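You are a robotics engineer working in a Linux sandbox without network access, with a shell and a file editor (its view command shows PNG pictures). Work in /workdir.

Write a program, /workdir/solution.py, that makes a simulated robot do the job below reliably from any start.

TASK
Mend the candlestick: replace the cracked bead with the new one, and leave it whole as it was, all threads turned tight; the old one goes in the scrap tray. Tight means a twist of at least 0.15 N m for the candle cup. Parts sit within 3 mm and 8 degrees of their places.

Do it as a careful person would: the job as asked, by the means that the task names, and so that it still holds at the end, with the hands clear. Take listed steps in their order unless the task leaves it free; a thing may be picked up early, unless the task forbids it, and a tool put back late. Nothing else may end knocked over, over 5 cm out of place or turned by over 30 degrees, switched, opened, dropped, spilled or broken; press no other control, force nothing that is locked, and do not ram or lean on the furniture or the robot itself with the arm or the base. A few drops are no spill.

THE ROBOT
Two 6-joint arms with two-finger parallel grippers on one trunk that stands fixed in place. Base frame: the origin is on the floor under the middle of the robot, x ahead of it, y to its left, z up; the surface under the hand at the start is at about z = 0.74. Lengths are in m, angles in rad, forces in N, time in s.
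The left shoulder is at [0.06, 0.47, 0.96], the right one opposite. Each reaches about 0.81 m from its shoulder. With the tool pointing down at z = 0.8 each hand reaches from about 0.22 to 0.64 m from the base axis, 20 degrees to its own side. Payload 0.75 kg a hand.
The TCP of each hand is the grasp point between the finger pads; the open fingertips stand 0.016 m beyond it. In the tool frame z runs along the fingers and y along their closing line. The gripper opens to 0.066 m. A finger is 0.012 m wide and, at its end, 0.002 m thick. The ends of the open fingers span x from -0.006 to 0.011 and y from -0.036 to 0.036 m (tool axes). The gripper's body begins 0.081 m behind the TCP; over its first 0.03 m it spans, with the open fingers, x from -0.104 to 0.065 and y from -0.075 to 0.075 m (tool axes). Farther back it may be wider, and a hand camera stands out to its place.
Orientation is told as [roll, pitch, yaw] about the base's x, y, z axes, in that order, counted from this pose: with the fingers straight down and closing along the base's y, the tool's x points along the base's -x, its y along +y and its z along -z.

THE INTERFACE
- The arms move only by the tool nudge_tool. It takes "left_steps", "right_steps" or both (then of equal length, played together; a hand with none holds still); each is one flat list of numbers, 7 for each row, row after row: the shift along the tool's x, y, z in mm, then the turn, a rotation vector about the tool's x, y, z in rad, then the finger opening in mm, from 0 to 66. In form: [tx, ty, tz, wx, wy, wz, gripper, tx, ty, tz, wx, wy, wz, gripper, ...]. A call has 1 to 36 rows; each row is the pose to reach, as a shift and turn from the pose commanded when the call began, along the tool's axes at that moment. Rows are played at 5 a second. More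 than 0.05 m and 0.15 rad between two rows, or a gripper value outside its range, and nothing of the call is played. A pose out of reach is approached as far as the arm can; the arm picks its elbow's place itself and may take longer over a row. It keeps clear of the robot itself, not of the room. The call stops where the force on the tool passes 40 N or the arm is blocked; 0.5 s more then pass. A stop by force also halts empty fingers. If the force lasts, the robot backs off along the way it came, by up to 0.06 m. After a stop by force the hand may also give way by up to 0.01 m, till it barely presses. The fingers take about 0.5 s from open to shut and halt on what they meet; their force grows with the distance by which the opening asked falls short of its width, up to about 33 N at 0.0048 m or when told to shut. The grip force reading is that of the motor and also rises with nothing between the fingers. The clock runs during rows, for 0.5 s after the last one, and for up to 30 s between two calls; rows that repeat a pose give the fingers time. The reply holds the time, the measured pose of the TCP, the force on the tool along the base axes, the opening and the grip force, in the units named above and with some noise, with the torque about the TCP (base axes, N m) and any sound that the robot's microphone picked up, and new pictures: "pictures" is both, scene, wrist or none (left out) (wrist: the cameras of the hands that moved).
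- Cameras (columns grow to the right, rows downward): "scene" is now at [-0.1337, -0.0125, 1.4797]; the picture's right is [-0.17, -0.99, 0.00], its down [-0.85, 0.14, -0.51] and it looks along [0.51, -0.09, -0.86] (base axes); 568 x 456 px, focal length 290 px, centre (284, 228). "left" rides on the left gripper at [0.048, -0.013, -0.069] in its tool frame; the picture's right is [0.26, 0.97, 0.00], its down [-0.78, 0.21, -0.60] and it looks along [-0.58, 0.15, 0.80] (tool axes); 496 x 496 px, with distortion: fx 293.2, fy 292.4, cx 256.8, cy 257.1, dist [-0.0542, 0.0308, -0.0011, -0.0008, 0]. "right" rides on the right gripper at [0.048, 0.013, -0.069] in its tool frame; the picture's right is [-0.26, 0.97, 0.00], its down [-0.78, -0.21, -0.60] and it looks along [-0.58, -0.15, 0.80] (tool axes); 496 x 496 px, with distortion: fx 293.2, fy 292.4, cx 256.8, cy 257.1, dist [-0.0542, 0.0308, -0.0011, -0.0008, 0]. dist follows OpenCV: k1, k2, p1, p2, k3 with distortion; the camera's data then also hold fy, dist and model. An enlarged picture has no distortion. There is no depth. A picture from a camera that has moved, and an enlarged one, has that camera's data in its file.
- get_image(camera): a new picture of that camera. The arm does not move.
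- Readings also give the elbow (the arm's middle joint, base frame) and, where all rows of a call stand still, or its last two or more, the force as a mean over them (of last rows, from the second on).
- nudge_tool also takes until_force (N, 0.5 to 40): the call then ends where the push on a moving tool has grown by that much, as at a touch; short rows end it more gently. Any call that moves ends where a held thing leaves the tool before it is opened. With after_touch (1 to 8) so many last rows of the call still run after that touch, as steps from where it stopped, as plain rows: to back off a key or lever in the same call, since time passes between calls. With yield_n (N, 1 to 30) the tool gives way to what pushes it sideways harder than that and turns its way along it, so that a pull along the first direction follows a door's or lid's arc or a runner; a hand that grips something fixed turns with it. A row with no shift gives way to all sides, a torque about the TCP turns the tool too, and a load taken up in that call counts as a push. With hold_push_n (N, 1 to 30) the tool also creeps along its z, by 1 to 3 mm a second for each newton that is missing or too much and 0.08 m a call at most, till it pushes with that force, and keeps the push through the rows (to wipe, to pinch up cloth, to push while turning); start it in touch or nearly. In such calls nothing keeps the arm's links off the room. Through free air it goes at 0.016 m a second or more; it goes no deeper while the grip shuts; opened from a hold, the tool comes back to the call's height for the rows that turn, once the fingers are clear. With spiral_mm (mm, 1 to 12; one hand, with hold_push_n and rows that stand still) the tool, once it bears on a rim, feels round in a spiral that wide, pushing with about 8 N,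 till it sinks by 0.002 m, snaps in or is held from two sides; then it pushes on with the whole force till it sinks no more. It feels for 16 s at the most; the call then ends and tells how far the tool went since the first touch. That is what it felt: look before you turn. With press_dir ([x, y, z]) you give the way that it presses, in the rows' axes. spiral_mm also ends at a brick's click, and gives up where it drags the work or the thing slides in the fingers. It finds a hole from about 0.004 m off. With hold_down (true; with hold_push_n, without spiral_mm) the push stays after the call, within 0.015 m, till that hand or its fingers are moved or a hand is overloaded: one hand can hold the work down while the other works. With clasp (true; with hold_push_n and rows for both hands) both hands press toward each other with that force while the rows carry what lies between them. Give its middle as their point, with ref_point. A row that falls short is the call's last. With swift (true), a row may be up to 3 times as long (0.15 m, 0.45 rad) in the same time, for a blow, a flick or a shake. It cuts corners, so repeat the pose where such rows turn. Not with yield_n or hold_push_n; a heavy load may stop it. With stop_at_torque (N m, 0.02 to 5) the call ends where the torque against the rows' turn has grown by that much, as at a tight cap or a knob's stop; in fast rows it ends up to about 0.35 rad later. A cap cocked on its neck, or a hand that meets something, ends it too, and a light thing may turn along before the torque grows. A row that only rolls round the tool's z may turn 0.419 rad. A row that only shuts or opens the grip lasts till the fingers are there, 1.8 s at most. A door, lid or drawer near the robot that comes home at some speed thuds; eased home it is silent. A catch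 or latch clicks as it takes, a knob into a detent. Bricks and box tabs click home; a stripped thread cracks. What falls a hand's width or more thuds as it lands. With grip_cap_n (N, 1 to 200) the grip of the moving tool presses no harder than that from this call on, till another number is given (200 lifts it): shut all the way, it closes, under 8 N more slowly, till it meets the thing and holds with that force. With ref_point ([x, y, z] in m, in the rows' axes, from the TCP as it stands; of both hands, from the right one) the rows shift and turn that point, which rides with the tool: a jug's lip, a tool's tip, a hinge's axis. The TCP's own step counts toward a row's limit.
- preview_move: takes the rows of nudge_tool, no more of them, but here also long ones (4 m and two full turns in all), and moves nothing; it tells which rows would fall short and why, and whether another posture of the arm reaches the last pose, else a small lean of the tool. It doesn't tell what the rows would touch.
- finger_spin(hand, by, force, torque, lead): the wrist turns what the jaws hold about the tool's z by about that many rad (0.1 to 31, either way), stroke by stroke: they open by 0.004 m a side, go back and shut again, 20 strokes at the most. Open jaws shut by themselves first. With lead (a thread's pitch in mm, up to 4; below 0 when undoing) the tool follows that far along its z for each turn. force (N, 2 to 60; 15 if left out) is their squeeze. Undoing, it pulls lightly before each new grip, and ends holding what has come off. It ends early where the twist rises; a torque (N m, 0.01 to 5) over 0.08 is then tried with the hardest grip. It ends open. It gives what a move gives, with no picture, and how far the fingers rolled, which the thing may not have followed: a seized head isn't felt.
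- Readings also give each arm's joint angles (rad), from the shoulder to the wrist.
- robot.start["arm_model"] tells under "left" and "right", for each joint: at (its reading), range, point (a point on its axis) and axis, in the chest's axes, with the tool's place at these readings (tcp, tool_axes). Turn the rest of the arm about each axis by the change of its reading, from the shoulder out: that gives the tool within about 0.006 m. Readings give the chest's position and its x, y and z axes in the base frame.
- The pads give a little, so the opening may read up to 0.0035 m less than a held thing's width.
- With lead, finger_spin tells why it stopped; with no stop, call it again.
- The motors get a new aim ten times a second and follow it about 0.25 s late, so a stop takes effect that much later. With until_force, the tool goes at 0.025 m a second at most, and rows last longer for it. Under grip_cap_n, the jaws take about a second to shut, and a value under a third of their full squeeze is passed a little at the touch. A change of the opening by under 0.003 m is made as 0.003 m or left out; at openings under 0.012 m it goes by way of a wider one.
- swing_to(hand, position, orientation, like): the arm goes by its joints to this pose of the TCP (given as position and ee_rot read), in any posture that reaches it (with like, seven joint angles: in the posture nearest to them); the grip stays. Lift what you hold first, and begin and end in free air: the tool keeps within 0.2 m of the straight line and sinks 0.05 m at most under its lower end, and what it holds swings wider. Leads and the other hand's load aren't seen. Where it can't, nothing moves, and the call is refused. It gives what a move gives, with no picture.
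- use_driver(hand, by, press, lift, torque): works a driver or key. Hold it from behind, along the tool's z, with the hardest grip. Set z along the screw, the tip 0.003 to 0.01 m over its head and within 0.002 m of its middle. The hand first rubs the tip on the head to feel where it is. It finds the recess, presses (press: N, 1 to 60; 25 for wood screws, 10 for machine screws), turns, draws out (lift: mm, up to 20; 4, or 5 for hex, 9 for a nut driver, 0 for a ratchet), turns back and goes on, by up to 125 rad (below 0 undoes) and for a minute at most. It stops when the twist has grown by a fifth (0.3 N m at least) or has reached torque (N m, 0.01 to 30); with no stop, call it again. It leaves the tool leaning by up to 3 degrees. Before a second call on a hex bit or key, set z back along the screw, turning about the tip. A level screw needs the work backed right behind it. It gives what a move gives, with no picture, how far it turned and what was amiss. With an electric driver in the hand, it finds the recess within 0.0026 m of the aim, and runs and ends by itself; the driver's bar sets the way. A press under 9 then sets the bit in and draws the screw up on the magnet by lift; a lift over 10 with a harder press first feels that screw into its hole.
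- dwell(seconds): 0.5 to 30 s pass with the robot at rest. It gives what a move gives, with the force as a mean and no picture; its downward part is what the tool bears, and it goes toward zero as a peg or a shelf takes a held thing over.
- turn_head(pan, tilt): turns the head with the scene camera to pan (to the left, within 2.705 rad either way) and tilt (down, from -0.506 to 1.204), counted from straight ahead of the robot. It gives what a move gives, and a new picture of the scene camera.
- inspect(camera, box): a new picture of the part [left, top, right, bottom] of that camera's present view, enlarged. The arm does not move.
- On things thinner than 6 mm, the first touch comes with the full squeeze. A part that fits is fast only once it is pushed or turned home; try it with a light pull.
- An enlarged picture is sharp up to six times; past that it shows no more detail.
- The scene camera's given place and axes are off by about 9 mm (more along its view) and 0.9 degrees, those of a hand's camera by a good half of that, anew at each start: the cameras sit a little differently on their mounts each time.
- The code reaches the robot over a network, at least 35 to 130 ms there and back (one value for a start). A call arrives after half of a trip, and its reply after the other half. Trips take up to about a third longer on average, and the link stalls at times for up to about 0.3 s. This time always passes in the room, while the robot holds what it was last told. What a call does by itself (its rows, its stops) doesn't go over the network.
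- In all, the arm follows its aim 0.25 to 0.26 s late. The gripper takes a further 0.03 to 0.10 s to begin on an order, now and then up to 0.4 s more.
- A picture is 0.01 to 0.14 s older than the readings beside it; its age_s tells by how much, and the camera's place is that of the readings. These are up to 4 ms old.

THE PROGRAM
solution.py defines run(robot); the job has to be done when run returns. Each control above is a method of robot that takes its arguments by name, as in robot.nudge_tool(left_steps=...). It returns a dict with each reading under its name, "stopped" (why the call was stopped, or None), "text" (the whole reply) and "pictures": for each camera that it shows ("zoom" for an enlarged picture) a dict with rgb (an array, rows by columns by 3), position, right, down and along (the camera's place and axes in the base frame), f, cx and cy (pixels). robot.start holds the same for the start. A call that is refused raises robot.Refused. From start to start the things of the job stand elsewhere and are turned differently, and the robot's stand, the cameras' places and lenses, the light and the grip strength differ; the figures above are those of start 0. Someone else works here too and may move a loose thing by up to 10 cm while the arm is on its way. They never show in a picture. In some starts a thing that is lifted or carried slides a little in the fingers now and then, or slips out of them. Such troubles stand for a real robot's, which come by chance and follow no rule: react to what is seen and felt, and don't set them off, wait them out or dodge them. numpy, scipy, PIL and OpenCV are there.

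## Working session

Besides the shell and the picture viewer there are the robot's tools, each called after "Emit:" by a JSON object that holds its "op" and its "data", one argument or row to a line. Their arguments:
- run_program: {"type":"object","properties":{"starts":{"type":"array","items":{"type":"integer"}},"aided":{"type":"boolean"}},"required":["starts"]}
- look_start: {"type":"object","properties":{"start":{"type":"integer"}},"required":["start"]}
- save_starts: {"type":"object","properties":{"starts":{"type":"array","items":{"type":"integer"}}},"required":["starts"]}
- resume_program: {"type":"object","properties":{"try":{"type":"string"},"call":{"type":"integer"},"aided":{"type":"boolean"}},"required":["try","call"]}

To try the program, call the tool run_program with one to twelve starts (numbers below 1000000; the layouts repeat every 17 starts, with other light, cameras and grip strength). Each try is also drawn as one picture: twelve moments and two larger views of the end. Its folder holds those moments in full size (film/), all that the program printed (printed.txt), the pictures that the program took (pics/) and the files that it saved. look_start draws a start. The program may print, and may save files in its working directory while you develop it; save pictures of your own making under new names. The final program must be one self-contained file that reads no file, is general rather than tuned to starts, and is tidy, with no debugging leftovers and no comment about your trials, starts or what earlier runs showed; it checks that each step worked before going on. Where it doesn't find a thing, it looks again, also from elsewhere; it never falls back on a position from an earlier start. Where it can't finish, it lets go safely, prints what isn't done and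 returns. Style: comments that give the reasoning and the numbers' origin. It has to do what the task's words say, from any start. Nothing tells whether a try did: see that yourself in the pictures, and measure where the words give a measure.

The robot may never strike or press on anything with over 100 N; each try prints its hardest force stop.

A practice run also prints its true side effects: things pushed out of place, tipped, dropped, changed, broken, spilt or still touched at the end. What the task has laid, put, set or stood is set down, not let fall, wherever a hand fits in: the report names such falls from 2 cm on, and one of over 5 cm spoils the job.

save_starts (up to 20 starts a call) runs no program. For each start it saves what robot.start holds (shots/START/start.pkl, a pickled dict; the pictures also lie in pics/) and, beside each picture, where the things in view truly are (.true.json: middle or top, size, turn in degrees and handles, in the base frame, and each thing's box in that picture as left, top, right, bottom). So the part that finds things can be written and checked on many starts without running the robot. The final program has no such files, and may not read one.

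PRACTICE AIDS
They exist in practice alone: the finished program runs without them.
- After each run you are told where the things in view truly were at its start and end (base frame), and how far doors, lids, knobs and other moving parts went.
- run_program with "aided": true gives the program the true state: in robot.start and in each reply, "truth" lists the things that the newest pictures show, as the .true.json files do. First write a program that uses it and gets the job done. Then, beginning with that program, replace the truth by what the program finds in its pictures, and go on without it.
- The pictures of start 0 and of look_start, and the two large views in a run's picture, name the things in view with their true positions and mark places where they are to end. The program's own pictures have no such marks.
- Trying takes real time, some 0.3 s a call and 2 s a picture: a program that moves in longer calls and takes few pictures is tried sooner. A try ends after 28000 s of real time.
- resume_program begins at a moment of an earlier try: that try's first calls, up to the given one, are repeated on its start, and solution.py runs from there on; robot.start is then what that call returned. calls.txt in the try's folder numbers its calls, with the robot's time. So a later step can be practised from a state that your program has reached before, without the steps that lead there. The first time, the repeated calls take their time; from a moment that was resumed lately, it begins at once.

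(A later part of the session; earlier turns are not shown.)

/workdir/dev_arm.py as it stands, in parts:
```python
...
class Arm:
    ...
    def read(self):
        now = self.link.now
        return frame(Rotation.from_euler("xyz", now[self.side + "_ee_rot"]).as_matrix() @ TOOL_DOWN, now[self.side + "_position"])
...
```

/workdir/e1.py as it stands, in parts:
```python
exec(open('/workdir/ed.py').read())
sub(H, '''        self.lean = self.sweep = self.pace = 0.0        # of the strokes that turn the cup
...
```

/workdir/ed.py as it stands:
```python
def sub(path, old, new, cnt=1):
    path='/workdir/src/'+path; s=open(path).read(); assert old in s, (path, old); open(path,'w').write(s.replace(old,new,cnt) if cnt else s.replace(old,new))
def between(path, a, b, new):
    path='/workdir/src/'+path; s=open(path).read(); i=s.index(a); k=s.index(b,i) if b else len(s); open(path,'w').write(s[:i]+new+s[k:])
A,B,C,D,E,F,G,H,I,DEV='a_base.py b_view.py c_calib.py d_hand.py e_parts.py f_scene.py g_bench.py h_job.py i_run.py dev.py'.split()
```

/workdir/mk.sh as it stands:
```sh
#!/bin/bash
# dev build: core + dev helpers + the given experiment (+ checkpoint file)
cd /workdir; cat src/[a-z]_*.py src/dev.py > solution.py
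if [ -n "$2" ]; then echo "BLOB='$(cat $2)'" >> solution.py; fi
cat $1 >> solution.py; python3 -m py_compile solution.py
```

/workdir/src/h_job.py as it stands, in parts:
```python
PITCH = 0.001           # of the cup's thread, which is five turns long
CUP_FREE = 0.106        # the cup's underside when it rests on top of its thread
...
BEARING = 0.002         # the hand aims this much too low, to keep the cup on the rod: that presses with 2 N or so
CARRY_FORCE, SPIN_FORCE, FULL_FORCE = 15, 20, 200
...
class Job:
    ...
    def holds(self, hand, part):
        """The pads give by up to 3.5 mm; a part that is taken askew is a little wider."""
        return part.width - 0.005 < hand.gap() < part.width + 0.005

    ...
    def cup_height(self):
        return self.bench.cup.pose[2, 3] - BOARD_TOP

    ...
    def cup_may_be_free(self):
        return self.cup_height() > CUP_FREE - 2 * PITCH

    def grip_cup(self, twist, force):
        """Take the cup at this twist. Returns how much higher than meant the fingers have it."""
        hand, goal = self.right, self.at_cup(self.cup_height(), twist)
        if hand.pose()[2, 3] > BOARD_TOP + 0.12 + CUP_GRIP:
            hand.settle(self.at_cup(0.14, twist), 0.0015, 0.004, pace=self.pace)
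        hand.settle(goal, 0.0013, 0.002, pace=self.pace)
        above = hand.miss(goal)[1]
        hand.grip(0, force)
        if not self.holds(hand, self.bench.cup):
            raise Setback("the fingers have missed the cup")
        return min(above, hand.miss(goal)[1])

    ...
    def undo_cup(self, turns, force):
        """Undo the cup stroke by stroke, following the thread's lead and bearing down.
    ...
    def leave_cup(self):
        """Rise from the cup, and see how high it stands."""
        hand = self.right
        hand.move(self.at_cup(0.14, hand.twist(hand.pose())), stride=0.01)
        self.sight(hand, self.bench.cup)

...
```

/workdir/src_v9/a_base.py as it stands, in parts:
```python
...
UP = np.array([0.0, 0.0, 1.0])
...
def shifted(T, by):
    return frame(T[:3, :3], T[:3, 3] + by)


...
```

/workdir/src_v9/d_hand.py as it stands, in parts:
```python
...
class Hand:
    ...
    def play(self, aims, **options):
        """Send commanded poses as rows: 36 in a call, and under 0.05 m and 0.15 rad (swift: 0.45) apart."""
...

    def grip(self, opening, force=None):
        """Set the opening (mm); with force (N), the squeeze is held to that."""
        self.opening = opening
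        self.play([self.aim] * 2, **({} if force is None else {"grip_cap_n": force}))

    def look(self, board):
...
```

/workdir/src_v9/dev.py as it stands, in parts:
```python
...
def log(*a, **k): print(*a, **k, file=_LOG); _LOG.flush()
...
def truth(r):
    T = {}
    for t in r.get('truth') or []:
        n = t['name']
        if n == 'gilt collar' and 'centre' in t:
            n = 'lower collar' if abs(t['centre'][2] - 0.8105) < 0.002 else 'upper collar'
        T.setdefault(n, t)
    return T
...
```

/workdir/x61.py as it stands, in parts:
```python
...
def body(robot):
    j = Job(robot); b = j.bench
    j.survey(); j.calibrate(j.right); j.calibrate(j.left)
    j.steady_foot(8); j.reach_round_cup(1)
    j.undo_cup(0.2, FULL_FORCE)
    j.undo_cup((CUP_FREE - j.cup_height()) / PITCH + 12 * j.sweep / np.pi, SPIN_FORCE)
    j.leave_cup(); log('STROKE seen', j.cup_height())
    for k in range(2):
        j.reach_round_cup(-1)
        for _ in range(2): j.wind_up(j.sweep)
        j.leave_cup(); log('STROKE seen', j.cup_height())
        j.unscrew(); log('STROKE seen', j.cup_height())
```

```bash
cd /workdir; for s in 824 90 20; do echo == $s; grep -h "STROKE\|Trouble\|RAISED" runs/058_start$s/log.txt | cut -c8-200 | sed 's/  */ /g'; done
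```

```text
== 824
undo h 101.7 above -1.2 then -1.2 [ 0 0 18] t0 | end [ 0. 0. -0.] drift [ 0.8 -0.9] [ 0 0 19] t0 | +0 [ 0 0 19] t0
undo h 102.5 above -0.4 then -0.1 [ 0 -1 19] t0 | end [ 0. 0. -1.9] drift [-0.7 -0.5] [ 0 -1 20] t0 | +0 [ 0 -1 20] t0
undo h 103.3 above -2.3 then -2.3 [ 0 -1 20] t0 | end [-0. -0.1 0. ] drift [-0.7 -0.5] [ 0 0 20] t0 | +0 [ 0 0 20] t0
undo h 104.0 above -1.6 then -1.6 [ 0 0 20] t0 | end [ 0.1 -0.7 0.6] drift [-0.7 -0.5] [ 0 0 21] t0 | +0 [ 0 0 21] t0
undo h 104.8 above -3.6 then -3.6 [ 0 -1 21] t0 | end [ 0.9 -0. -0.2] drift [-0.7 -0.5] [ 0 0 22] t0 | +0 [ 0 0 22] t0
undo h 105.6 above -0.9 then -0.6 [ 0 -1 22] t0 | end [0.5 0.5 0. ] drift [-0.7 -0.5] [ 0 0 22] t0 | +0 [ 0 0 22] t0
undo h 106.0 above -0.7 then -0.5 [ 0 0 22] t1 | end [ 0.7 0.4 -0.1] drift [-0.7 -0.5] [ 0 0 22] t1 | +0 [ 0 0 22] t0
undo h 106.0 above -0.6 then -0.4 [ 0 0 22] t0 | end [-0.3 0.4 0.2] drift [-0.7 -0.5] [ 0 0 22] t0 | +0 [ 0 0 22] t0
undo h 106.0 above -2.3 then -2.3 [ 0 0 22] t1 | end [ 0.4 -0.3 0.2] drift [-0.7 -0.5] [ 0 -1 23] t1 | +0 [ 0 0 22] t0
undo h 106.0 above 1.2 then 3.5 [ 1 0 22] t1 | end [0.7 0.6 0.6] drift [-0.7 -0.5] [ 0 0 22] t1 | +0 [ 0 0 22] t0
undo h 106.0 above -1.2 then -1.2 [ 1 0 22] t1 | end [ 0.1 -0.3 -0.2] drift [-0.7 -0.5] [ 0 -1 22] t1 | +0 [ 0 0 22] t0
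undo h 106.0 above -0.2 then -0.2 [ 1 0 22] t0 | end [ 0.7 -0.3 0.5] drift [-0.7 -0.5] [ 0 0 23] t1 | +0 [ 0 0 22] t0
undo h 106.0 above -0.3 then 1.3 [ 0 0 24] t0 | end [0.8 0.5 0.2] drift [-0.7 -0.5] [ 0 0 22] t0 | +0 [ 0 0 22] t0
undo h 106.0 above -0.6 then -0.5 [ 1 0 22] t0 | end [1.7 0.3 0.4] drift [-0.7 -0.5] [ 0 0 22] t1 | +0 [ 1 0 22] t0
undo h 106.0 above -1.1 then -0.2 [ 0 0 23] t0 | end [0.5 0.6 0.6] drift [-0.7 -0.5] [ 1 0 22] t0 | +0 [ 1 0 22] t0
undo h 106.0 above -1.2 then -1.2 [ 0 0 23] t1 | end [ 1. 0.5 -0.6] drift [-0.7 -0.5] [ 1 0 22] t0 | +0 [ 1 0 22] t0
undo h 106.0 above -0.2 then -0.0 [ 1 0 22] t0 | end [-0.1 0.7 0.2] drift [-0.7 -0.5] [ 1 0 22] t0 | +0 [ 1 0 22] t0
undo h 106.0 above -0.3 then -0.2 [ 1 0 22] t0 | end [0.5 0.1 0.9] drift [-0.7 -0.5] [ 0 0 23] t0 | +0 [ 0 0 22] t0
seen 0.10603255774122955
wind h 105.6 above 0.2 then 0.2 [ 1 0 22] t0 | end [-0.3 -0.6 -0.4] drift [0. 0.] [ 0 0 22] t0 | +0 [ 0 0 22] t0
wind h 104.9 above 1.0 then 2.4 [ 0 0 22] t0 | end [0. 0.2 0.8] drift [0. 0.] [ 0 0 21] t0 | +0 [ 0 0 21] t0
seen 0.1040460407585968
undo h 104.1 above -1.1 then -1.0 [ 0 0 21] t0 | end [ 0.7 -1.3 -0.3] drift [0. 0.] [ 0 0 22] t0 | +0 [ 0 0 22] t0
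undo h 104.9 above 1.6 then 1.7 [ 0 0 22] t0 | end [ 0.9 -0.8 -0.9] drift [0. 0.] [ 1 -1 22] t0 | +0 [ 1 -1 22] t0
undo h 105.7 above -1.4 then -1.2 [ 1 0 22] t0 | end [ 1. -0.8 -0.2] drift [0. 0.] [ 0 0 22] t1 | +0 [ 1 0 22] t0
undo h 106.0 above 1.3 then 1.7 [ 1 0 22] t0 | end [-0. -0.6 -0.5] drift [0. 0.] [ 1 0 22] t1 | +0 [ 1 0 22] t0
undo h 106.0 above -0.8 then 0.9 [ 1 0 22] t0 | end [-0. -0.5 0.6] drift [0. 0.] [ 1 0 22] t0 | +0 [ 1 0 22] t0
undo h 105.5 above 0.4 then 0.5 [ 1 0 22] t1 | end [ 1.2 -0.7 -0.1] drift [0. 0.] [-1 0 23] t0 | +0 [ 0 0 22] t0
undo h 106.0 above 1.6 then 2.4 [ 0 -1 22] t0 | end [ 0.8 -0.6 0.5] drift [0. 0.] [ 0 0 23] t2 | +0 [ 1 0 22] t0
undo h 106.0 above -1.6 then -1.0 [ 1 0 23] t0 | end [ 0.2 -0.8 0.3] drift [0. 0.] [ 0 0 22] t0 | +0 [ 0 0 22] t0
seen 0.10575080809340942
wind h 105.5 above 2.1 then 2.3 [ 1 0 22] t1 | end [-0.3 -1. -0.5] drift [0. 0.] [ 0 0 22] t0 | +0 [ 0 -1 22] t0
wind h 104.8 above 1.3 then 1.4 [ 0 0 22] t0 | end [-0.3 -0.9 -0.4] drift [0. 0.] [ 0 0 21] t0 | +0 [ 0 0 21] t0
seen 0.104488269527374
undo h 104.3 above 0.9 then 0.9 [ 0 0 21] t0 | end [ 1.2 -1.4 -0.1] drift [0. 0.] [ 0 0 22] t0 | +0 [ 0 0 22] t0
undo h 105.0 above 0.6 then 2.0 [ 0 0 22] t0 | end [ 0.7 -0.7 1.1] drift [0. 0.] [ 0 0 22] t0 | +2 [ 0 0 22] t0
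undo h 105.8 above 0.3 then 0.3 [ 0 0 22] t0 | end [ 0.6 -0.5 -0.2] drift [0. 0.] [ 0 0 22] t0 | +0 [ 0 0 22] t0
undo h 106.0 above -1.5 then -1.4 [ 0 0 22] t0 | end [ 1. -0.5 0.2] drift [0. 0.] [ 0 0 22] t0 | +0 [ 0 0 22] t0
< move RAISED Setback: the right arm stopped short (stopped in row 17 (right hand): the held thing left the tool; the commanded pose is now the measured one)
ndo_cup RAISED Setback: the right arm stopped short (stopped in row 17 (right hand): the held thing left the tool; the commanded pose is now the measured one)
rew RAISED Setback: the right arm stopped short (stopped in row 17 (right hand): the held thing left the tool; the commanded pose is now the measured one)
nscrew(); log('STROKE seen', j.cup_height())
== 90
undo h 102.0 above -0.3 then -0.3 [ 0 0 18] t0 | end [0. 0. 0.1] drift [ 1.1 -0.7] [ 0 0 19] t0 | +0 [ 0 0 19] t0
undo h 102.8 above -1.3 then 2.0 [ 0 0 19] t0 | end [0. 0. 3.] drift [ 1.5 -0.5] [ 0 0 20] t0 | +0 [ 1 0 20] t0
undo h 103.5 above 0.6 then 1.1 [ 0 0 20] t0 | end [ 0.3 -0.3 0.1] drift [ 1.5 -0.5] [ 0 0 20] t0 | +0 [ 0 0 20] t0
undo h 104.3 above -0.2 then 0.7 [ 0 1 21] t0 | end [-0.2 -0.6 0.3] drift [ 1.5 -0.5] [ 0 0 21] t0 | +0 [ 0 0 21] t0
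undo h 105.1 above -1.4 then -1.1 [ 0 0 21] t0 | end [ 0. -0.3 -0.2] drift [ 1.5 -0.5] [ 0 0 22] t0 | +0 [ 0 0 22] t0
undo h 105.8 above 0.8 then 0.8 [ 0 0 22] t0 | end [ 0.6 -0.3 -0.7] drift [ 1.5 -0.5] [ 1 0 22] t0 | +0 [ 1 0 22] t0
undo h 106.0 above 0.6 then 3.1 [ 0 -1 23] t0 | end [ 0.5 -0.2 1.3] drift [ 1.5 -0.5] [ 1 0 22] t0 | +3 [ 1 0 22] t0
undo h 106.0 above -0.4 then -0.1 [ 0 -1 23] t0 | end [ 0.7 -0.2 -0.5] drift [ 1.5 -0.5] [ 1 0 22] t0 | +0 [ 1 0 22] t0
undo h 106.0 above 1.2 then 2.0 [ 0 0 23] t0 | end [ 0.5 -0.5 -0.1] drift [ 1.5 -0.5] [ 0 0 22] t1 | +0 [ 0 0 22] t0
undo h 106.0 above -1.0 then 0.9 [ 0 0 22] t0 | end [ 0.1 -0. 1.7] drift [ 1.5 -0.5] [ 1 0 22] t0 | +3 [ 1 0 22] t0
undo h 106.0 above -0.0 then 2.0 [ 0 0 24] t0 | end [0.2 0.2 0. ] drift [ 1.5 -0.5] [ 1 0 22] t1 | +0 [ 0 0 22] t0
undo h 106.0 above 0.8 then 3.5 [ 0 0 23] t1 | end [0.4 0.4 1.8] drift [ 1.5 -0.5] [ 1 0 22] t0 | +3 [ 1 0 22] t0
undo h 106.0 above 0.6 then 3.7 [ 0 0 22] t1 | end [0.7 0.4 2.4] drift [ 1.5 -0.5] [ 1 0 22] t0 | +3 [ 0 0 22] t0
undo h 106.0 above 0.7 then 3.2 [-1 0 23] t0 | end [0.2 0.5 1.5] drift [ 1.5 -0.5] [ 1 0 22] t0 | +3 [ 0 0 22] t0
undo h 106.0 above -1.5 then 0.7 [-1 0 22] t0 | end [0.8 0.4 2. ] drift [ 1.5 -0.5] [ 0 1 22] t1 | +3 [ 0 0 22] t0
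undo h 106.0 above -0.3 then 2.0 [-1 0 23] t2 | end [-0.3 0.2 1.7] drift [ 1.5 -0.5] [ 0 1 22] t1 | +3 [ 0 0 22] t0
undo h 106.0 above 0.2 then 0.7 [ 0 0 23] t0 | end [ 0.2 -0. -0.2] drift [ 1.5 -0.5] [ 0 0 22] t0 | +0 [ 0 0 22] t0
undo h 106.0 above -0.1 then 4.0 [-1 1 26] t1 | end [ 0.4 -0.2 0.5] drift [ 1.5 -0.5] [ 0 0 22] t0 | +0 [ 0 0 22] t0
seen 0.10706719746332582
wind h 106.4 above -1.7 then -1.7 [ 0 1 23] t1 | end [ 1.6 -2.6 -0. ] drift [0. 0.] [ 0 0 22] t0 | +0 [ 0 0 22] t0
wind h 105.7 above 1.3 then 1.3 [ 0 0 22] t0 | end [ 1.8 -2.3 -0.3] drift [0. 0.] [ 0 0 21] t0 | +0 [ 0 0 21] t0
seen 0.10558763077929989
undo h 105.2 above 1.6 then 1.9 [ 0 0 21] t0 | end [ 2.6 -1.3 0.1] drift [0. 0.] [ 0 0 22] t1 | +0 [ 0 0 22] t1
undo h 105.9 above -0.1 then -0.1 [ 0 0 21] t0 | end [ 2.4 -1.1 0.3] drift [0. 0.] [ 0 0 22] t0 | +0 [ 0 1 22] t1
undo h 106.0 above -0.3 then 1.3 [-1 0 24] t1 | end [ 2.5 -1.5 0.3] drift [0. 0.] [ 0 0 22] t1 | +0 [ 0 0 22] t1
undo h 106.0 above -0.8 then 0.4 [ 0 0 23] t0 | end [ 2.3 -1.3 1.1] drift [0. 0.] [ 0 0 22] t1 | +2 [ 0 0 22] t1
seen 0.1069321198553963
wind h 106.5 above -0.1 then -0.1 [ 0 0 22] t1 | end [ 2.6 -3.3 -0.3] drift [0. 0.] [ 0 0 22] t0 | +0 [ 0 0 22] t1
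wind h 105.8 above -1.3 then -1.3 [-1 0 21] t0 | end [ 3.1 -3.6 -0.1] drift [0. 0.] [-1 0 21] t0 | +0 [-1 0 21] t1
seen 0.10482451626236522
undo h 104.8 above 1.9 then 2.4 [-1 0 20] t0 | end [ 2.8 -1.4 0. ] drift [0. 0.] [-1 0 21] t0 | +0 [ 0 0 22] t1
undo h 105.6 above 1.7 then 1.8 [ 0 -1 21] t0 | end [ 2.6 -1. 0. ] drift [0. 0.] [-1 0 21] t0 | +0 [-1 0 21] t1
undo h 106.0 above -0.7 then 0.4 [-1 -1 22] t0 | end [ 3.2 -0.6 0.7] drift [0. 0.] [-1 0 21] t1 | +0 [ 0 0 21] t1
undo h 106.0 above -1.4 then -0.8 [-1 -1 22] t0 | end [ 2.4 -0.8 0.3] drift [0. 0.] [ 0 0 21] t1 | +0 [ 0 0 21] t1
seen 0.10660286257437124
== 20
undo h 102.0 above 0.1 then 0.2 [ 0 0 17] t0 | end [ 0. 0. -0.8] drift [ 0.7 -0.1] [ 0 0 18] t0 | +0 [ 0 0 18] t0
undo h 102.3 above -1.2 then -0.9 [ 0 0 18] t0 | end [ 0. 0. -0.3] drift [ 0.6 -0.3] [ 0 0 18] t0 | +0 [ 0 0 18] t0
undo h 102.7 above 0.9 then 0.9 [ 0 0 18] t0 | end [ 0. 0. -1.] drift [ 1. -0.5] [ 0 0 18] t1 | +0 [ 1 0 18] t0
undo h 103.1 above -0.1 then 0.7 [ 0 0 19] t0 | end [ 0. 0. -0.1] drift [ 1.1 -0.2] [ 0 0 19] t0 | +0 [ 0 0 19] t0
undo h 103.5 above -0.2 then -0.2 [ 0 0 19] t0 | end [ 0. 0. -0.8] drift [ 1. -0.3] [ 0 0 19] t0 | +0 [ 0 0 19] t0
undo h 103.9 above -2.4 then -2.4 [ 0 0 20] t0 | end [ 0.4 -0.5 -0.9] drift [ 1. -0.3] [ 0 0 20] t0 | +0 [ 0 0 20] t0
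undo h 104.3 above 1.3 then 1.3 [ 0 0 20] t1 | end [ 0.5 -0.6 -0.7] drift [ 1. -0.3] [ 0 0 20] t0 | +0 [ 0 0 20] t0
undo h 104.6 above -1.9 then -1.6 [ 0 1 20] t0 | end [ 0.5 -0.6 -0.5] drift [ 1. -0.3] [ 0 0 20] t1 | +0 [ 0 0 20] t0
undo h 105.0 above 0.0 then 0.1 [ 0 1 20] t0 | end [ 0.8 -1. -0.8] drift [ 1. -0.3] [ 0 0 21] t1 | +0 [ 0 0 21] t0
undo h 105.4 above 0.1 then 0.3 [ 0 0 21] t0 | end [ 0.6 -1.1 -0.4] drift [ 1. -0.3] [ 0 0 21] t0 | +0 [ 0 0 21] t1
undo h 105.8 above -1.3 then -0.1 [ 0 0 21] t0 | end [ 1.2 -0.4 0.9] drift [ 1. -0.3] [ 0 0 21] t1 | +0 [ 0 0 21] t0
undo h 106.0 above 1.8 then 2.0 [ 0 -1 21] t1 | end [ 1.4 -1.2 -0.5] drift [ 1. -0.3] [ 0 0 22] t1 | +0 [ 0 0 21] t0
undo h 106.0 above 0.9 then 1.9 [ 0 0 21] t0 | end [ 1. -0.5 0.5] drift [ 1. -0.3] [ 0 0 21] t1 | +0 [ 0 0 21] t0
undo h 106.0 above 0.1 then 1.0 [ 0 -1 22] t1 | end [ 0.8 -0.2 -0.8] drift [ 1. -0.3] [ 0 0 22] t1 | +0 [ 0 0 21] t0
undo h 106.0 above 1.1 then 1.1 [ 0 0 21] t0 | end [ 0.1 -0.2 -0.3] drift [ 1. -0.3] [ 0 0 22] t1 | +0 [ 0 0 21] t0
undo h 106.0 above 2.7 then 2.7 [ 0 0 21] t0 | end [-0.2 -0.4 -0.4] drift [ 1. -0.3] [ 0 0 22] t1 | +0 [ 0 -1 21] t0
undo h 106.0 above 1.1 then 1.1 [ 0 -1 24] t0 | end [ 0.2 -0.9 -2.9] drift [ 1. -0.3] [ 0 0 22] t1 | +0 [ 0 0 21] t0
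undo h 106.0 above -1.8 then -1.8 [ 0 0 21] t0 | end [ 1.1 -1.3 -0.9] drift [ 1. -0.3] [ 0 1 21] t1 | +0 [ 0 1 21] t0
undo h 106.0 above 0.5 then 0.5 [ 0 1 21] t0 | end [ 0.7 -0.5 -0.3] drift [ 1. -0.3] [ 0 1 21] t1 | +0 [ 0 1 21] t0
undo h 106.0 above 0.1 then 0.1 [ 0 0 21] t1 | end [ 0.7 -0.5 -0.3] drift [ 1. -0.3] [ 0 1 21] t1 | +0 [ 0 0 21] t0
undo h 106.0 above -1.0 then -0.7 [ 0 0 21] t1 | end [ 1.2 -1.5 -0.4] drift [ 1. -0.3] [ 1 1 22] t1 | +0 [ 0 1 21] t0
undo h 106.0 above 0.7 then 0.7 [ 0 0 21] t1 | end [ 1.1 -0.9 -0.6] drift [ 1. -0.3] [ 1 1 21] t1 | +0 [ 1 1 21] t0
undo h 106.0 above -1.1 then -1.1 [ 0 0 21] t0 | end [ 1.5 -1.3 -0.5] drift [ 1. -0.3] [ 1 0 22] t1 | +0 [ 1 0 21] t0
seen 0.1061131945002114
wind h 106.0 above -0.2 then 0.1 [ 0 0 21] t1 | end [ 1.2 -0.3 0.5] drift [0. 0.] [ 0 0 21] t0 | +0 [ 0 0 21] t0
wind h 105.6 above -1.2 then -1.2 [-1 0 21] t0 | end [ 1.4 -0.3 0.1] drift [0. 0.] [ 0 0 21] t0 | +0 [ 0 0 21] t0
seen 0.10564833916331662
undo h 105.9 above -0.7 then 0.1 [ 0 0 21] t0 | end [1.2 0.1 0.3] drift [0. 0.] [ 0 1 21] t0 | +0 [ 0 0 21] t0
undo h 106.0 above 1.8 then 1.8 [ 0 0 21] t0 | end [ 1. 0.7 -0.4] drift [0. 0.] [ 0 1 21] t0 | +0 [ 1 1 21] t0
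undo h 106.0 above 1.4 then 1.4 [ 0 1 21] t0 | end [ 0.8 -0. -0.4] drift [0. 0.] [ 0 0 21] t1 | +0 [ 0 0 21] t0
undo h 106.0 above -2.4 then -0.1 [ 0 0 23] t1 | end [ 0.9 -0.5 -0.3] drift [0. 0.] [ 0 1 21] t0 | +0 [ 0 0 21] t0
undo h 106.0 above 0.4 then 2.0 [ 0 0 24] t0 | end [ 0.9 -0.5 2.1] drift [0. 0.] [ 0 1 24] t1 | +1 [ 0 0 21] t0
seen 0.10603534543543924
wind h 106.1 above 0.3 then 0.4 [ 0 0 22] t1 | end [ 1.3 -0.3 0.3] drift [0. 0.] [ 0 0 21] t0 | +0 [ 0 0 21] t0
wind h 105.8 above -1.6 then -1.3 [ 0 0 21] t0 | end [ 1.2 -0.4 0.3] drift [0. 0.] [ 0 0 21] t0 | +0 [ 0 0 21] t0
seen 0.1056824346827423
undo h 105.9 above -1.6 then -1.4 [ 0 0 21] t0 | end [ 1.3 -0.7 -0.5] drift [0. 0.] [ 0 0 21] t0 | +0 [ 0 0 21] t0
undo h 106.0 above 0.3 then 0.3 [ 0 0 21] t0 | end [ 0.8 -0.4 -0.3] drift [0. 0.] [ 0 0 21] t1 | +0 [ 0 1 21] t0
undo h 106.0 above 0.7 then 0.9 [ 0 0 21] t0 | end [ 0.8 0.5 -0. ] drift [0. 0.] [ 0 1 21] t1 | +0 [ 1 1 21] t0
undo h 106.0 above -1.6 then -1.3 [ 0 0 22] t1 | end [ 0.5 -0. -0.1] drift [0. 0.] [ 0 0 22] t1 | +0 [ 0 0 21] t0
undo h 106.0 above 0.5 then 0.6 [ 0 0 21] t1 | end [ 1. -0.2 -0.2] drift [0. 0.] [ 1 1 21] t0 | +0 [ 1 0 21] t0
seen 0.10599382253536738
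```

```bash
cd /workdir; grep -n "" runs/058_start824/log.txt | grep -B14 -A2 "!! call" | cut -c1-260 | sed 's/  */ /g'
```

```text
336: < grip (42.0,) F [3.9, 4.4, 1.1] gap 0.0415 gf 0.0
337:STROKE undo h 105.0 above 0.6 then 2.0 [ 0 0 22] t0 | end [ 0.7 -0.7 1.1] drift [0. 0.] [ 0 0 22] t0 | +2 [ 0 0 22] t0
338: < move r #287 to [ 0.9 0.4 137.8] miss 0.1 1.4 0.001 F [0.3, 0.1, -0.1] gap 0.0415 gf 0.1 tq 0.01
339: < grip (0, 20) F [7.1, 7.6, 1.1] gap 0.0269 gf 17.9
340: < move r #289 to [ 0.9 0.4 136.3] miss 0.8 1.8 0.005 F [8.2, 7.2, 4.7] gap 0.0269 gf 17.9 tq -0.01
341: < grip (42.0,) F [1.5, 0.7, -0.9] gap 0.0418 gf 0.0
342:STROKE undo h 105.8 above 0.3 then 0.3 [ 0 0 22] t0 | end [ 0.6 -0.5 -0.2] drift [0. 0.] [ 0 0 22] t0 | +0 [ 0 0 22] t0
343: < move r #291 to [ 0.9 0.4 138. ] miss 0.9 -1.5 0.002 F [5.4, 6.1, 0.4] gap 0.0418 gf 0.0 tq -0.02
344: < grip (0, 20) F [2.8, 1.5, 0.6] gap 0.0269 gf 18.1
345: < move r #293 to [ 0.9 0.4 134.5] miss 1.2 2.2 0.005 F [0.4, -0.3, 2.8] gap 0.0269 gf 17.6 tq 0.03
346: < grip (42.0,) F [4.1, 3.5, 1.8] gap 0.0418 gf 0.0
347:STROKE undo h 106.0 above -1.5 then -1.4 [ 0 0 22] t0 | end [ 1. -0.5 0.2] drift [0. 0.] [ 0 0 22] t0 | +0 [ 0 0 22] t0
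348: < move r #295 to [ 0.9 0.4 138. ] miss 0.8 0.7 0.004 F [2.8, 1.7, -1.8] gap 0.0418 gf 0.1 tq 0.02
349: < grip (0, 20) F [5.6, 5.8, 0.4] gap 0.0269 gf 18.0
350: !! call 297 nudge_tool stopped in row 17 (right hand): the held thing left the tool; the commanded pose is now the measured one ['stopped in row 17 (right hand): the held thing left the tool; the commanded pose is now the measured one']
351: < move RAISED Setback: the right arm stopped short (stopped in row 17 (right hand): the held thing left the tool; the commanded pose is now the measured one)
352: < undo_cup RAISED Setback: the right arm stopped short (stopped in row 17 (right hand): the held thing left the tool; the commanded pose is now the measured one)
```

View /workdir/runs/058_start824/film.png

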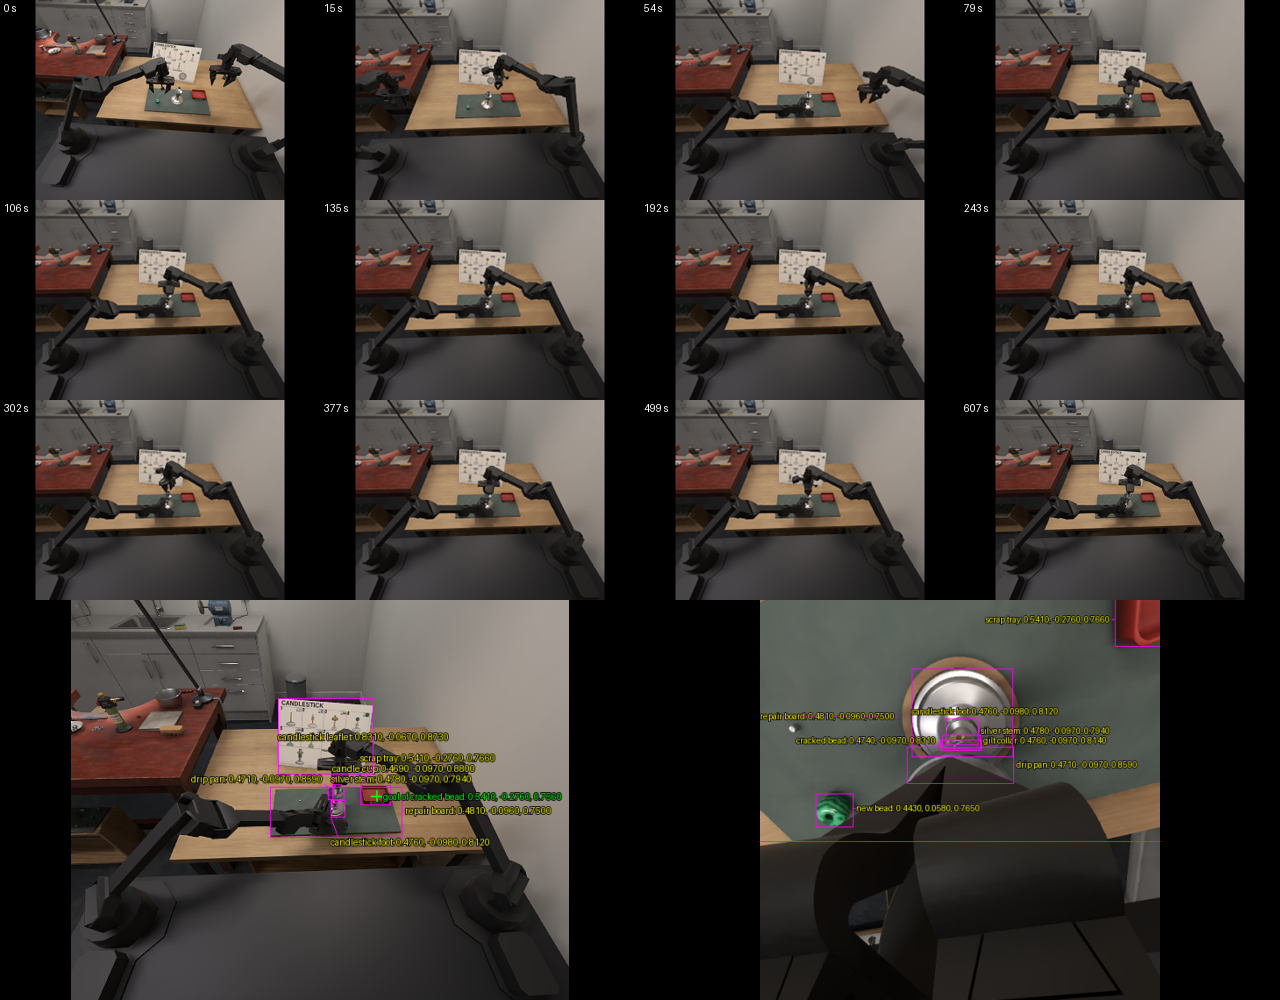

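```bash
cd /workdir; grep -h -A2 "held thing left" runs/0[2-5]*/log.txt | grep RAISED | sed 's/  */ /g' | cut -c1-30 | sort | uniq -c | sort -rn | head; grep -l "undo_cup RAISED\|wind_up RAISED" runs/*/log.txt; grep -n "^CUP\|^PAN" -A2 src/e_parts.py | cut -c1-200
cat > x62.py <<'E'
def show(tag, r):
    T = truth(r); c, p, f = (T.get(n, {}) for n in ('candle cup', 'drip pan', 'candlestick foot'))
    log(tag, r['t'], r['right_position'], r['right_ee_rot'], r['right_contact_force'], r['right_finger_gap'], 'cup', c.get('centre'), c.get('tilt'), c.get('yaw'), 'pan', p.get('centre'), p.get('tilt'), r.get('stopped'))
def run(robot):
    show('start', robot.start)
    r = robot.get_image(camera='right'); r = robot.get_image(camera='left')
    robot.inspect(camera="scene", box=[230, 190, 350, 300])
E
./mk.sh x62.py
```

```text
     15  < play RAISED Setback: the ri
     10  < travel RAISED Setback: the 
     10  < move RAISED Setback: the ri
      8  < put RAISED Setback: the rig
      6  < set_down RAISED Setback: th
      6  < pick RAISED Setback: the ri
      2  < thread RAISED Setback: the 
      2  < spin_cup RAISED Setback: th
      2  < put RAISED Setback: the lef
      2  < hand_over RAISED Setback: t
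runs/058_start824/log.txt
114:CUP = Shape([(3, 0), (9, 0), (9, 8.2), (13.5, 12.5), (13.5, 34), (15, 37), (15, 38), (11, 38), (11, 18.5),
115-             (0, 18.5), (0, 12), (3, 12)], [(3, 0), (9, 0), (9, 8.2), (13.5, 12.5), (15, 38), (11, 38)],
116-            (1, 2, 2), is_silver)
117:PAN = Shape([(3.6, 0), (11.8, 0), (24, 2), (28, 4.5), (28, 11), (26.8, 11), (26.3, 5), (13, 3), (12, 4), (4.5, 4),
118-             (3.6, 3.2), (3.6, 1), (0, 1), (0, 0.5), (3.6, 0.5)], [(3.6, 0), (11.8, 0), (12, 4), (4.5, 4)],
119-            (1, 2, 2), is_silver, (26.7, 11))
```

```bash
cd /workdir; ls runs/058_start824/film runs/058_start824/pics | tail -30 | tr '\n' ' '; tail -5 runs/058_start824/calls.txt; sed -n 1,60p src/e_parts.py
```

```text
162_right.json 162_right.png 164_right.json 164_right.png 203_right.json 203_right.png 207_right.json 207_right.png 209_right.json 209_right.png 211_right.json 211_right.png 241_right.json 241_right.png 258_right.json 258_right.png 262_right.json 262_right.png 264_right.json 264_right.png 266_right.json 266_right.png 308_right.json 308_right.png 311_right.json 311_right.png 313_right.json 313_right.png 315_right.json 315_right.png 293 595.3 s nudge_tool
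294 596.5 s nudge_tool
295 600.7 s nudge_tool
296 602.2 s nudge_tool
297 606.6 s nudge_tool


GAMMA = 2.2     # from a picture's values to amounts of light
TONES = np.array([[1 / 3, 1, 0.5], [1 / 3, -1, 0.5], [1 / 3, 0, -1]], np.float32)   # lightness, redness, yellowness


def tones(rgb):
    """Tones on a log scale, so that colours and edges count alike in light and shade."""
    return np.log(rgb + 12) @ TONES


class Shape:
    """A turned part: its profile (radius and height in mm, round the section) and what shows of it."""
    AROUND = 48

    def __init__(self, profile, creases, weights, fits_colour, telltale=None):
        self.corners = np.array(profile, float) / 1000
        self.creases = [profile.index(corner) for corner in creases]
        self.weights = np.array(weights, np.float32)        # of the three tones, for its edges
        self.fits_colour = fits_colour
        self.telltale = telltale        # radius and height (mm) of a sharp edge that only one end has
        self.radius, self.height = self.corners.max(0)
        self.flat = self.height < self.radius
        self.rims = np.vstack([circle(radius, z, 16)[0] for radius, z in self.corners])
        self.sides = np.roll(self.corners, -1, 0) - self.corners
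        self.facing = self.sides[:, ::-1] * [1, -1] / np.linalg.norm(self.sides, axis=1)[:, None]
        self.section = np.zeros((int(self.height * 5000) + 3, int(self.radius * 5000) + 3), np.uint8)
        cv2.fillPoly(self.section, [np.round(self.corners * 5000).astype(np.int32) + [0, 1]], 1)

    def rule(self, profile):
        # on a linear scale, where blur leaves an edge in its place
        light = profile[:, profile.shape[1] // 2].mean(-1)[:, None] + 12
        return np.linalg.norm(rise(profile @ TONES * self.weights), axis=-1) / light, True, 0.08

    def posed(self, R, middle):
        return frame(R, middle - self.height / 2 * R[:, 2])

    def resting(self, R, point):
        """Its pose in this attitude on a floor, with its middle over this point of it."""
        return self.posed(R, point + self.below(tilt(R)) * UP)

    def middle(self, T):
        return apply(T, self.height / 2 * UP)

    def below(self, angle):
        """How far it reaches below its middle when its axis is tilted by this angle."""
        return ((self.corners - [0, self.height / 2]) @ [np.sin(angle), -np.cos(angle)]).max()

    def holds(self, points):
        """Which of these points lie in the material."""
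        rows = np.clip(np.round(points[..., 2] * 5000) + 1, 0, self.section.shape[0] - 1).astype(int)
        columns = np.minimum(np.round(np.hypot(points[..., 0], points[..., 1]) * 5000), self.section.shape[1] - 1)
        return self.section[rows, columns.astype(int)] > 0

    def in_sight(self, points, normals, eye):
        rays = (eye - points) / np.linalg.norm(eye - points, axis=1)[:, None]
        steps = np.arange(0.0008, 2 * self.radius + self.height, 0.0008)[:, None, None]
        return ~self.holds(points + 0.0004 * normals + steps * rays).any(0)

    def outline(self, eye):
```

```bash
cd /workdir; cat > e2.py <<'E'
exec(open('/workdir/ed.py').read())
sub(D, '''    def grip(self, opening, force=None):
        """Set the opening (mm); with force (N), the squeeze is held to that."""
        self.opening = opening
        self.play([self.aim] * 2, **({} if force is None else {"grip_cap_n": force}))
''', '''    def grip(self, opening, force=None, sink=0.0):
        """Set the opening (mm); with force (N), the squeeze is held to that. Meanwhile the aim is lowered by sink."""
        self.opening = opening
        self.play([shifted(self.aim, -sink * UP)] * 2, **({} if force is None else {"grip_cap_n": force}))
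''')
sub(H, '''        hand.grip(0, force)
        if not self.holds(hand, self.bench.cup):
''', '''        # the arm may creep on upward while the fingers shut, and that would lift a free cup
        hand.grip(0, force, sink=BEARING * self.cup_may_be_free())
        if not self.holds(hand, self.bench.cup):
''')
E
python3 e2.py
python3 - <<'E'
s=open('/workdir/x61.py').read()
s=s[:s.index("    j.undo_cup((CUP_FREE")]+"    j.undo_cup((CUP_FREE - j.cup_height()) / PITCH + 9 * j.sweep / np.pi, SPIN_FORCE)\n    j.leave_cup(); log('STROKE seen', j.cup_height())\n"
open('/workdir/x63.py','w').write(s)
E
./mk.sh x63.py
```

```text
(no output)
```

Emit:
{"op": "run_program", "data": {
  "starts": [824,90],
  "aided": true
}}

```text
start 824: the program ran to its end; ended at 244 s after 109 calls; force stops 0; side effects: candle foot is still touched; picture: runs/059_start824/film.png
truly, at the start (base frame, m): silver stem middle [0.48, -0.098, 0.791], turned -90.0 degrees; gilt collar middle [0.48, -0.098, 0.81], turned -90.0 degrees; new bead middle [0.442, 0.056, 0.765], turned 45.0 degrees; drip pan middle [0.48, -0.098, 0.855], turned -90.0 degrees; candle cup middle [0.48, -0.098, 0.873], turned -90.0 degrees; cracked bead middle [0.48, -0.098, 0.828], turned -90.0 degrees; candle scrap top [0.54, -0.278, 0.756], turned -90.0 degrees; candlestick foot middle [0.48, -0.098, 0.808], turned -90.0 degrees; repair board middle [0.48, -0.098, 0.75], turned -90.0 degrees; scrap tray middle [0.54, -0.278, 0.766], turned -90.0 degrees
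truly, at the end (base frame, m): silver stem middle [0.48, -0.097, 0.79], turned -90.0 degrees; gilt collar middle [0.48, -0.098, 0.809], turned -90.0 degrees; new bead middle [0.442, 0.056, 0.765], turned 45.0 degrees; gilt collar middle [0.48, -0.098, 0.844], turned -90.0 degrees; drip pan middle [0.48, -0.098, 0.854], turned -90.0 degrees; candle cup middle [0.48, -0.097, 0.876], turned 60.0 degrees; cracked bead middle [0.48, -0.098, 0.827], turned -90.0 degrees; candle scrap top [0.54, -0.278, 0.756], turned -90.0 degrees; candlestick foot middle [0.48, -0.097, 0.808], turned -90.0 degrees; repair board middle [0.48, -0.098, 0.75], turned -90.0 degrees; scrap tray middle [0.54, -0.278, 0.766], turned -90.0 degrees; candlestick leaflet middle [0.831, -0.067, 0.873], turned -100.0 degrees

start 90: the program ran to its end; ended at 240 s after 106 calls; force stops 0; side effects: candle foot is still touched; picture: runs/059_start90/film.png
truly, at the start (base frame, m): silver stem middle [0.43, -0.048, 0.791], turned -90.0 degrees; gilt collar middle [0.43, -0.048, 0.81], turned -90.0 degrees; new bead middle [0.401, 0.081, 0.765], turned -102.0 degrees; drip pan middle [0.43, -0.048, 0.855], turned -90.0 degrees; candle cup middle [0.43, -0.048, 0.873], turned -90.0 degrees; cracked bead middle [0.43, -0.048, 0.828], turned -90.0 degrees; candle scrap top [0.49, -0.228, 0.756], turned -90.0 degrees; candlestick foot middle [0.43, -0.048, 0.808], turned -90.0 degrees; repair board middle [0.43, -0.048, 0.75], turned -90.0 degrees; scrap tray middle [0.49, -0.228, 0.766], turned -90.0 degrees
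truly, at the end (base frame, m): silver stem middle [0.43, -0.048, 0.79], turned -89.0 degrees; gilt collar middle [0.431, -0.048, 0.809], turned -89.0 degrees; new bead middle [0.401, 0.081, 0.765], turned -102.0 degrees; gilt collar middle [0.431, -0.049, 0.844], turned -89.0 degrees; drip pan middle [0.431, -0.048, 0.854], turned -89.0 degrees; candle cup middle [0.431, -0.049, 0.876], turned 53.0 degrees; cracked bead middle [0.431, -0.048, 0.827], turned -89.0 degrees; candle scrap top [0.49, -0.228, 0.756], turned -90.0 degrees; candlestick foot middle [0.43, -0.048, 0.808], turned -89.0 degrees; repair board middle [0.43, -0.048, 0.75], turned -90.0 degrees; scrap tray middle [0.49, -0.228, 0.766], turned -90.0 degrees; candlestick leaflet middle [0.788, 0.009, 0.873], turned -94.0 degrees
```

```bash
cd /workdir; for s in 824 90; do echo == $s; grep -h "STROKE\|Trouble\|RAISED" runs/059_start$s/log.txt | cut -c8-200 | sed 's/  */ /g; s/drift \[[^]]*\]//'; done
```

```text
== 824
undo h 101.8 above -1.0 then -1.0 [ 0 0 18] t0 | end [ 0. 0. -0.2]  [ 0 0 19] t0 | +0 [ 0 0 19] t0
undo h 102.5 above -0.7 then -0.6 [ 0 0 19] t0 | end [ 0. 0. -1.4]  [ 1 0 20] t0 | +0 [ 0 0 20] t0
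undo h 103.3 above -3.0 then -3.0 [ 1 0 20] t0 | end [ 1.2 -0.1 -0.2]  [ 0 0 20] t0 | +0 [ 0 0 20] t0
undo h 104.1 above 0.5 then 0.7 [ 1 0 20] t0 | end [ 1. -0.1 -0.7]  [ 0 0 21] t0 | +0 [ 0 0 21] t0
undo h 104.8 above -4.5 then -4.5 [ 0 0 21] t0 | end [-0.3 0. -0.2]  [ 0 0 22] t0 | +0 [ 0 0 22] t0
undo h 105.6 above 0.1 then 0.2 [ 0 0 22] t0 | end [ 1.7 -0.4 0.1]  [ 0 0 23] t1 | +0 [ 0 0 22] t0
undo h 106.0 above -0.9 then -0.7 [ 0 0 22] t0 | end [0.9 0.3 0.2]  [ 0 1 22] t1 | +0 [ 0 1 22] t0
undo h 106.0 above -2.1 then -2.0 [ 0 1 22] t0 | end [ 0.7 -0.1 0. ]  [ 0 0 22] t0 | +0 [ 0 0 22] t0
undo h 106.0 above -0.1 then -0.0 [ 0 0 22] t0 | end [-0.1 0.2 0.2]  [ 0 1 22] t0 | +0 [ 0 1 22] t0
undo h 106.0 above -0.5 then -0.4 [ 0 1 22] t0 | end [ 0.4 -0. 0.3]  [ 0 0 22] t1 | +0 [ 0 0 22] t0
undo h 106.0 above -0.3 then -0.3 [ 1 0 22] t1 | end [ 1.5 -0.2 0.1]  [ 0 0 22] t1 | +0 [ 0 0 22] t0
undo h 106.0 above 0.3 then 1.4 [ 0 0 24] t0 | end [ 0.6 -0.4 -0.5]  [ 0 0 22] t0 | +0 [ 0 0 22] t0
undo h 106.0 above -1.2 then -1.2 [ 1 1 22] t1 | end [ 0.6 -0.3 -0.2]  [ 0 0 22] t0 | +0 [ 0 0 22] t0
undo h 106.0 above -0.5 then -0.5 [ 0 0 22] t0 | end [1. 0.1 0.3]  [ 0 1 22] t0 | +0 [ 0 1 22] t0
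undo h 106.0 above 0.5 then 0.7 [ 0 1 22] t0 | end [0.5 0.2 0.1]  [ 0 1 22] t0 | +0 [ 0 1 22] t0
seen 0.10537463763169552
== 90
undo h 102.1 above -0.2 then -0.1 [ 0 0 18] t0 | end [ 0. 0. -0.2]  [ 0 0 19] t0 | +0 [ 0 0 19] t0
undo h 102.8 above 1.3 then 2.6 [ 0 0 19] t0 | end [0. 0. 0.9]  [ 0 0 20] t0 | +0 [ 1 0 20] t0
undo h 103.6 above -1.7 then -0.6 [ 0 0 20] t0 | end [-1.1 -0.3 0.5]  [ 0 0 20] t0 | +0 [ 0 0 20] t0
undo h 104.4 above -0.7 then 0.9 [ 0 0 20] t0 | end [-0.2 -0.3 0.9]  [ 1 0 21] t0 | +0 [ 1 0 21] t0
undo h 105.1 above 0.1 then 0.1 [ 0 0 21] t0 | end [-0.2 -0.3 -0.1]  [ 0 0 22] t0 | +0 [ 0 0 22] t0
undo h 105.9 above -3.1 then -3.1 [ 1 0 22] t0 | end [-0.4 -0.2 -1. ]  [ 1 0 22] t1 | +0 [ 1 0 22] t0
undo h 106.0 above -0.3 then 0.2 [ 0 0 23] t0 | end [ 0.5 -0.1 -0.9]  [ 1 0 22] t0 | +0 [ 1 0 22] t0
undo h 106.0 above -0.4 then -0.3 [ 0 0 24] t0 | end [ 0.3 -0. -2.1]  [ 0 -1 22] t0 | +0 [ 0 -1 22] t0
undo h 106.0 above -0.3 then -0.1 [-1 -1 22] t0 | end [ 0.3 -0.1 0.5]  [ 0 -1 22] t0 | +0 [ 0 -1 22] t0
undo h 106.0 above -0.9 then -0.9 [-1 -1 22] t0 | end [ 0.7 -0.1 0.4]  [ 0 -1 22] t0 | +0 [ 0 -1 22] t0
undo h 106.0 above 0.3 then 1.8 [-1 -1 22] t0 | end [ 0.3 -0. 1.1]  [ 0 -1 22] t0 | +1 [ 0 -1 22] t0
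undo h 106.0 above 0.4 then 0.4 [ 0 -1 22] t0 | end [-0.2 -0. -0.3]  [ 0 -1 22] t0 | +0 [ 0 -1 22] t0
undo h 106.0 above -1.7 then -0.2 [-1 0 23] t0 | end [ 0.4 -0.4 0.7]  [ 0 0 22] t0 | +0 [ 0 0 22] t0
undo h 106.0 above -1.7 then -1.7 [-1 0 22] t0 | end [ 0.6 -0. 0. ]  [ 0 -1 22] t0 | +0 [ 0 -1 22] t0
undo h 106.0 above -0.7 then -0.7 [-1 0 24] t0 | end [ 0.5 0.4 -2.1]  [ 0 0 22] t0 | +0 [ 0 -1 22] t0
seen 0.1069478032296809
```

```bash
cd /workdir; cat src/[a-z]_*.py > solution.py; python3 -m py_compile solution.py; awk 'length>120{print FILENAME": "FNR}' solution.py; wc -l solution.py; python3 -m pyflakes solution.py 2>&1 | head -5; cp solution.py final_c.py; rm -rf src_v10; cp -r src src_v10; diff final_b.py final_c.py | grep '^>' | cut -c1-125; for s in 2014 2006 2013 2021 2010 2016; do echo -n "$((s%17)) "; done
```

```text
2052 solution.py
python3.13: No module named pyflakes
>     def grip(self, opening, force=None, sink=0.0):
>         """Set the opening (mm); with force (N), the squeeze is held to that. Meanwhile the aim is lowered by sink."""
>         self.play([shifted(self.aim, -sink * UP)] * 2, **({} if force is None else {"grip_cap_n": force}))
> BEARING = 0.002         # the hand aims this much too low, to keep the cup on the rod: that presses with 2 N or so
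>         self.drift = np.zeros(3)        # how far from its plan the thread makes a stroke end
>         self.drift = np.zeros(3)
>     def cup_may_be_free(self):
>         return self.cup_height() > CUP_FREE - 2 * PITCH
> 
>         """Take the cup at this twist. Returns how much higher than meant the fingers have it."""
>         hand, goal = self.right, self.at_cup(self.cup_height(), twist)
>         hand.settle(goal, 0.0013, 0.002, pace=self.pace)
>         above = hand.miss(goal)[1]
>         # the arm may creep on upward while the fingers shut, and that would lift a free cup
>         hand.grip(0, force, sink=BEARING * self.cup_may_be_free())
>         if not self.holds(hand, self.bench.cup):
>         return min(above, hand.miss(goal)[1])
> 
>     def release_cup(self, above):
>         """Open the fingers. Off its thread, a cup that the hand has lifted would topple: it is brought down first."""
>         hand = self.right
>         for depth in (1, 2, 3) if self.cup_may_be_free() else ():
>             end = shifted(self.at_cup(self.cup_height() + above, hand.twist(hand.pose())), self.drift)
>             if hand.miss(end)[1] > 0.001:
>                 hand.move(shifted(end, -depth * BEARING * UP), stride=0.002, free=False)
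>         hand.grip(self.bench.cup.opening)
>         """Undo the cup stroke by stroke, following the thread's lead and bearing down.
> 
>         While the thread holds, it shows where a stroke truly has to end; the later strokes end there too.
>         """
>             above = self.grip_cup(-self.sweep, force)
>             end = self.at_cup(self.cup_height() + above - BEARING, self.sweep)
>             hand.move(shifted(end, self.drift), pace=self.pace, free=False)
>             if not self.cup_may_be_free():
>                 self.drift = (hand.pose() - end)[:3, 3] * [1, 1, 0]
>             self.release_cup(above)
>         above = self.grip_cup(twist, FULL_FORCE)
>         # once the thread has taken, the hand hardly bears down, as that would add to the twist
>         sink = PITCH * (twist + self.sweep) / (2 * np.pi) + (BEARING if self.cup_may_be_free() else 0.0005)
>         goal = self.at_cup(self.cup_height() + above - sink, -self.sweep)
>         self.release_cup(above)
8 0 7 15 4 10 
```

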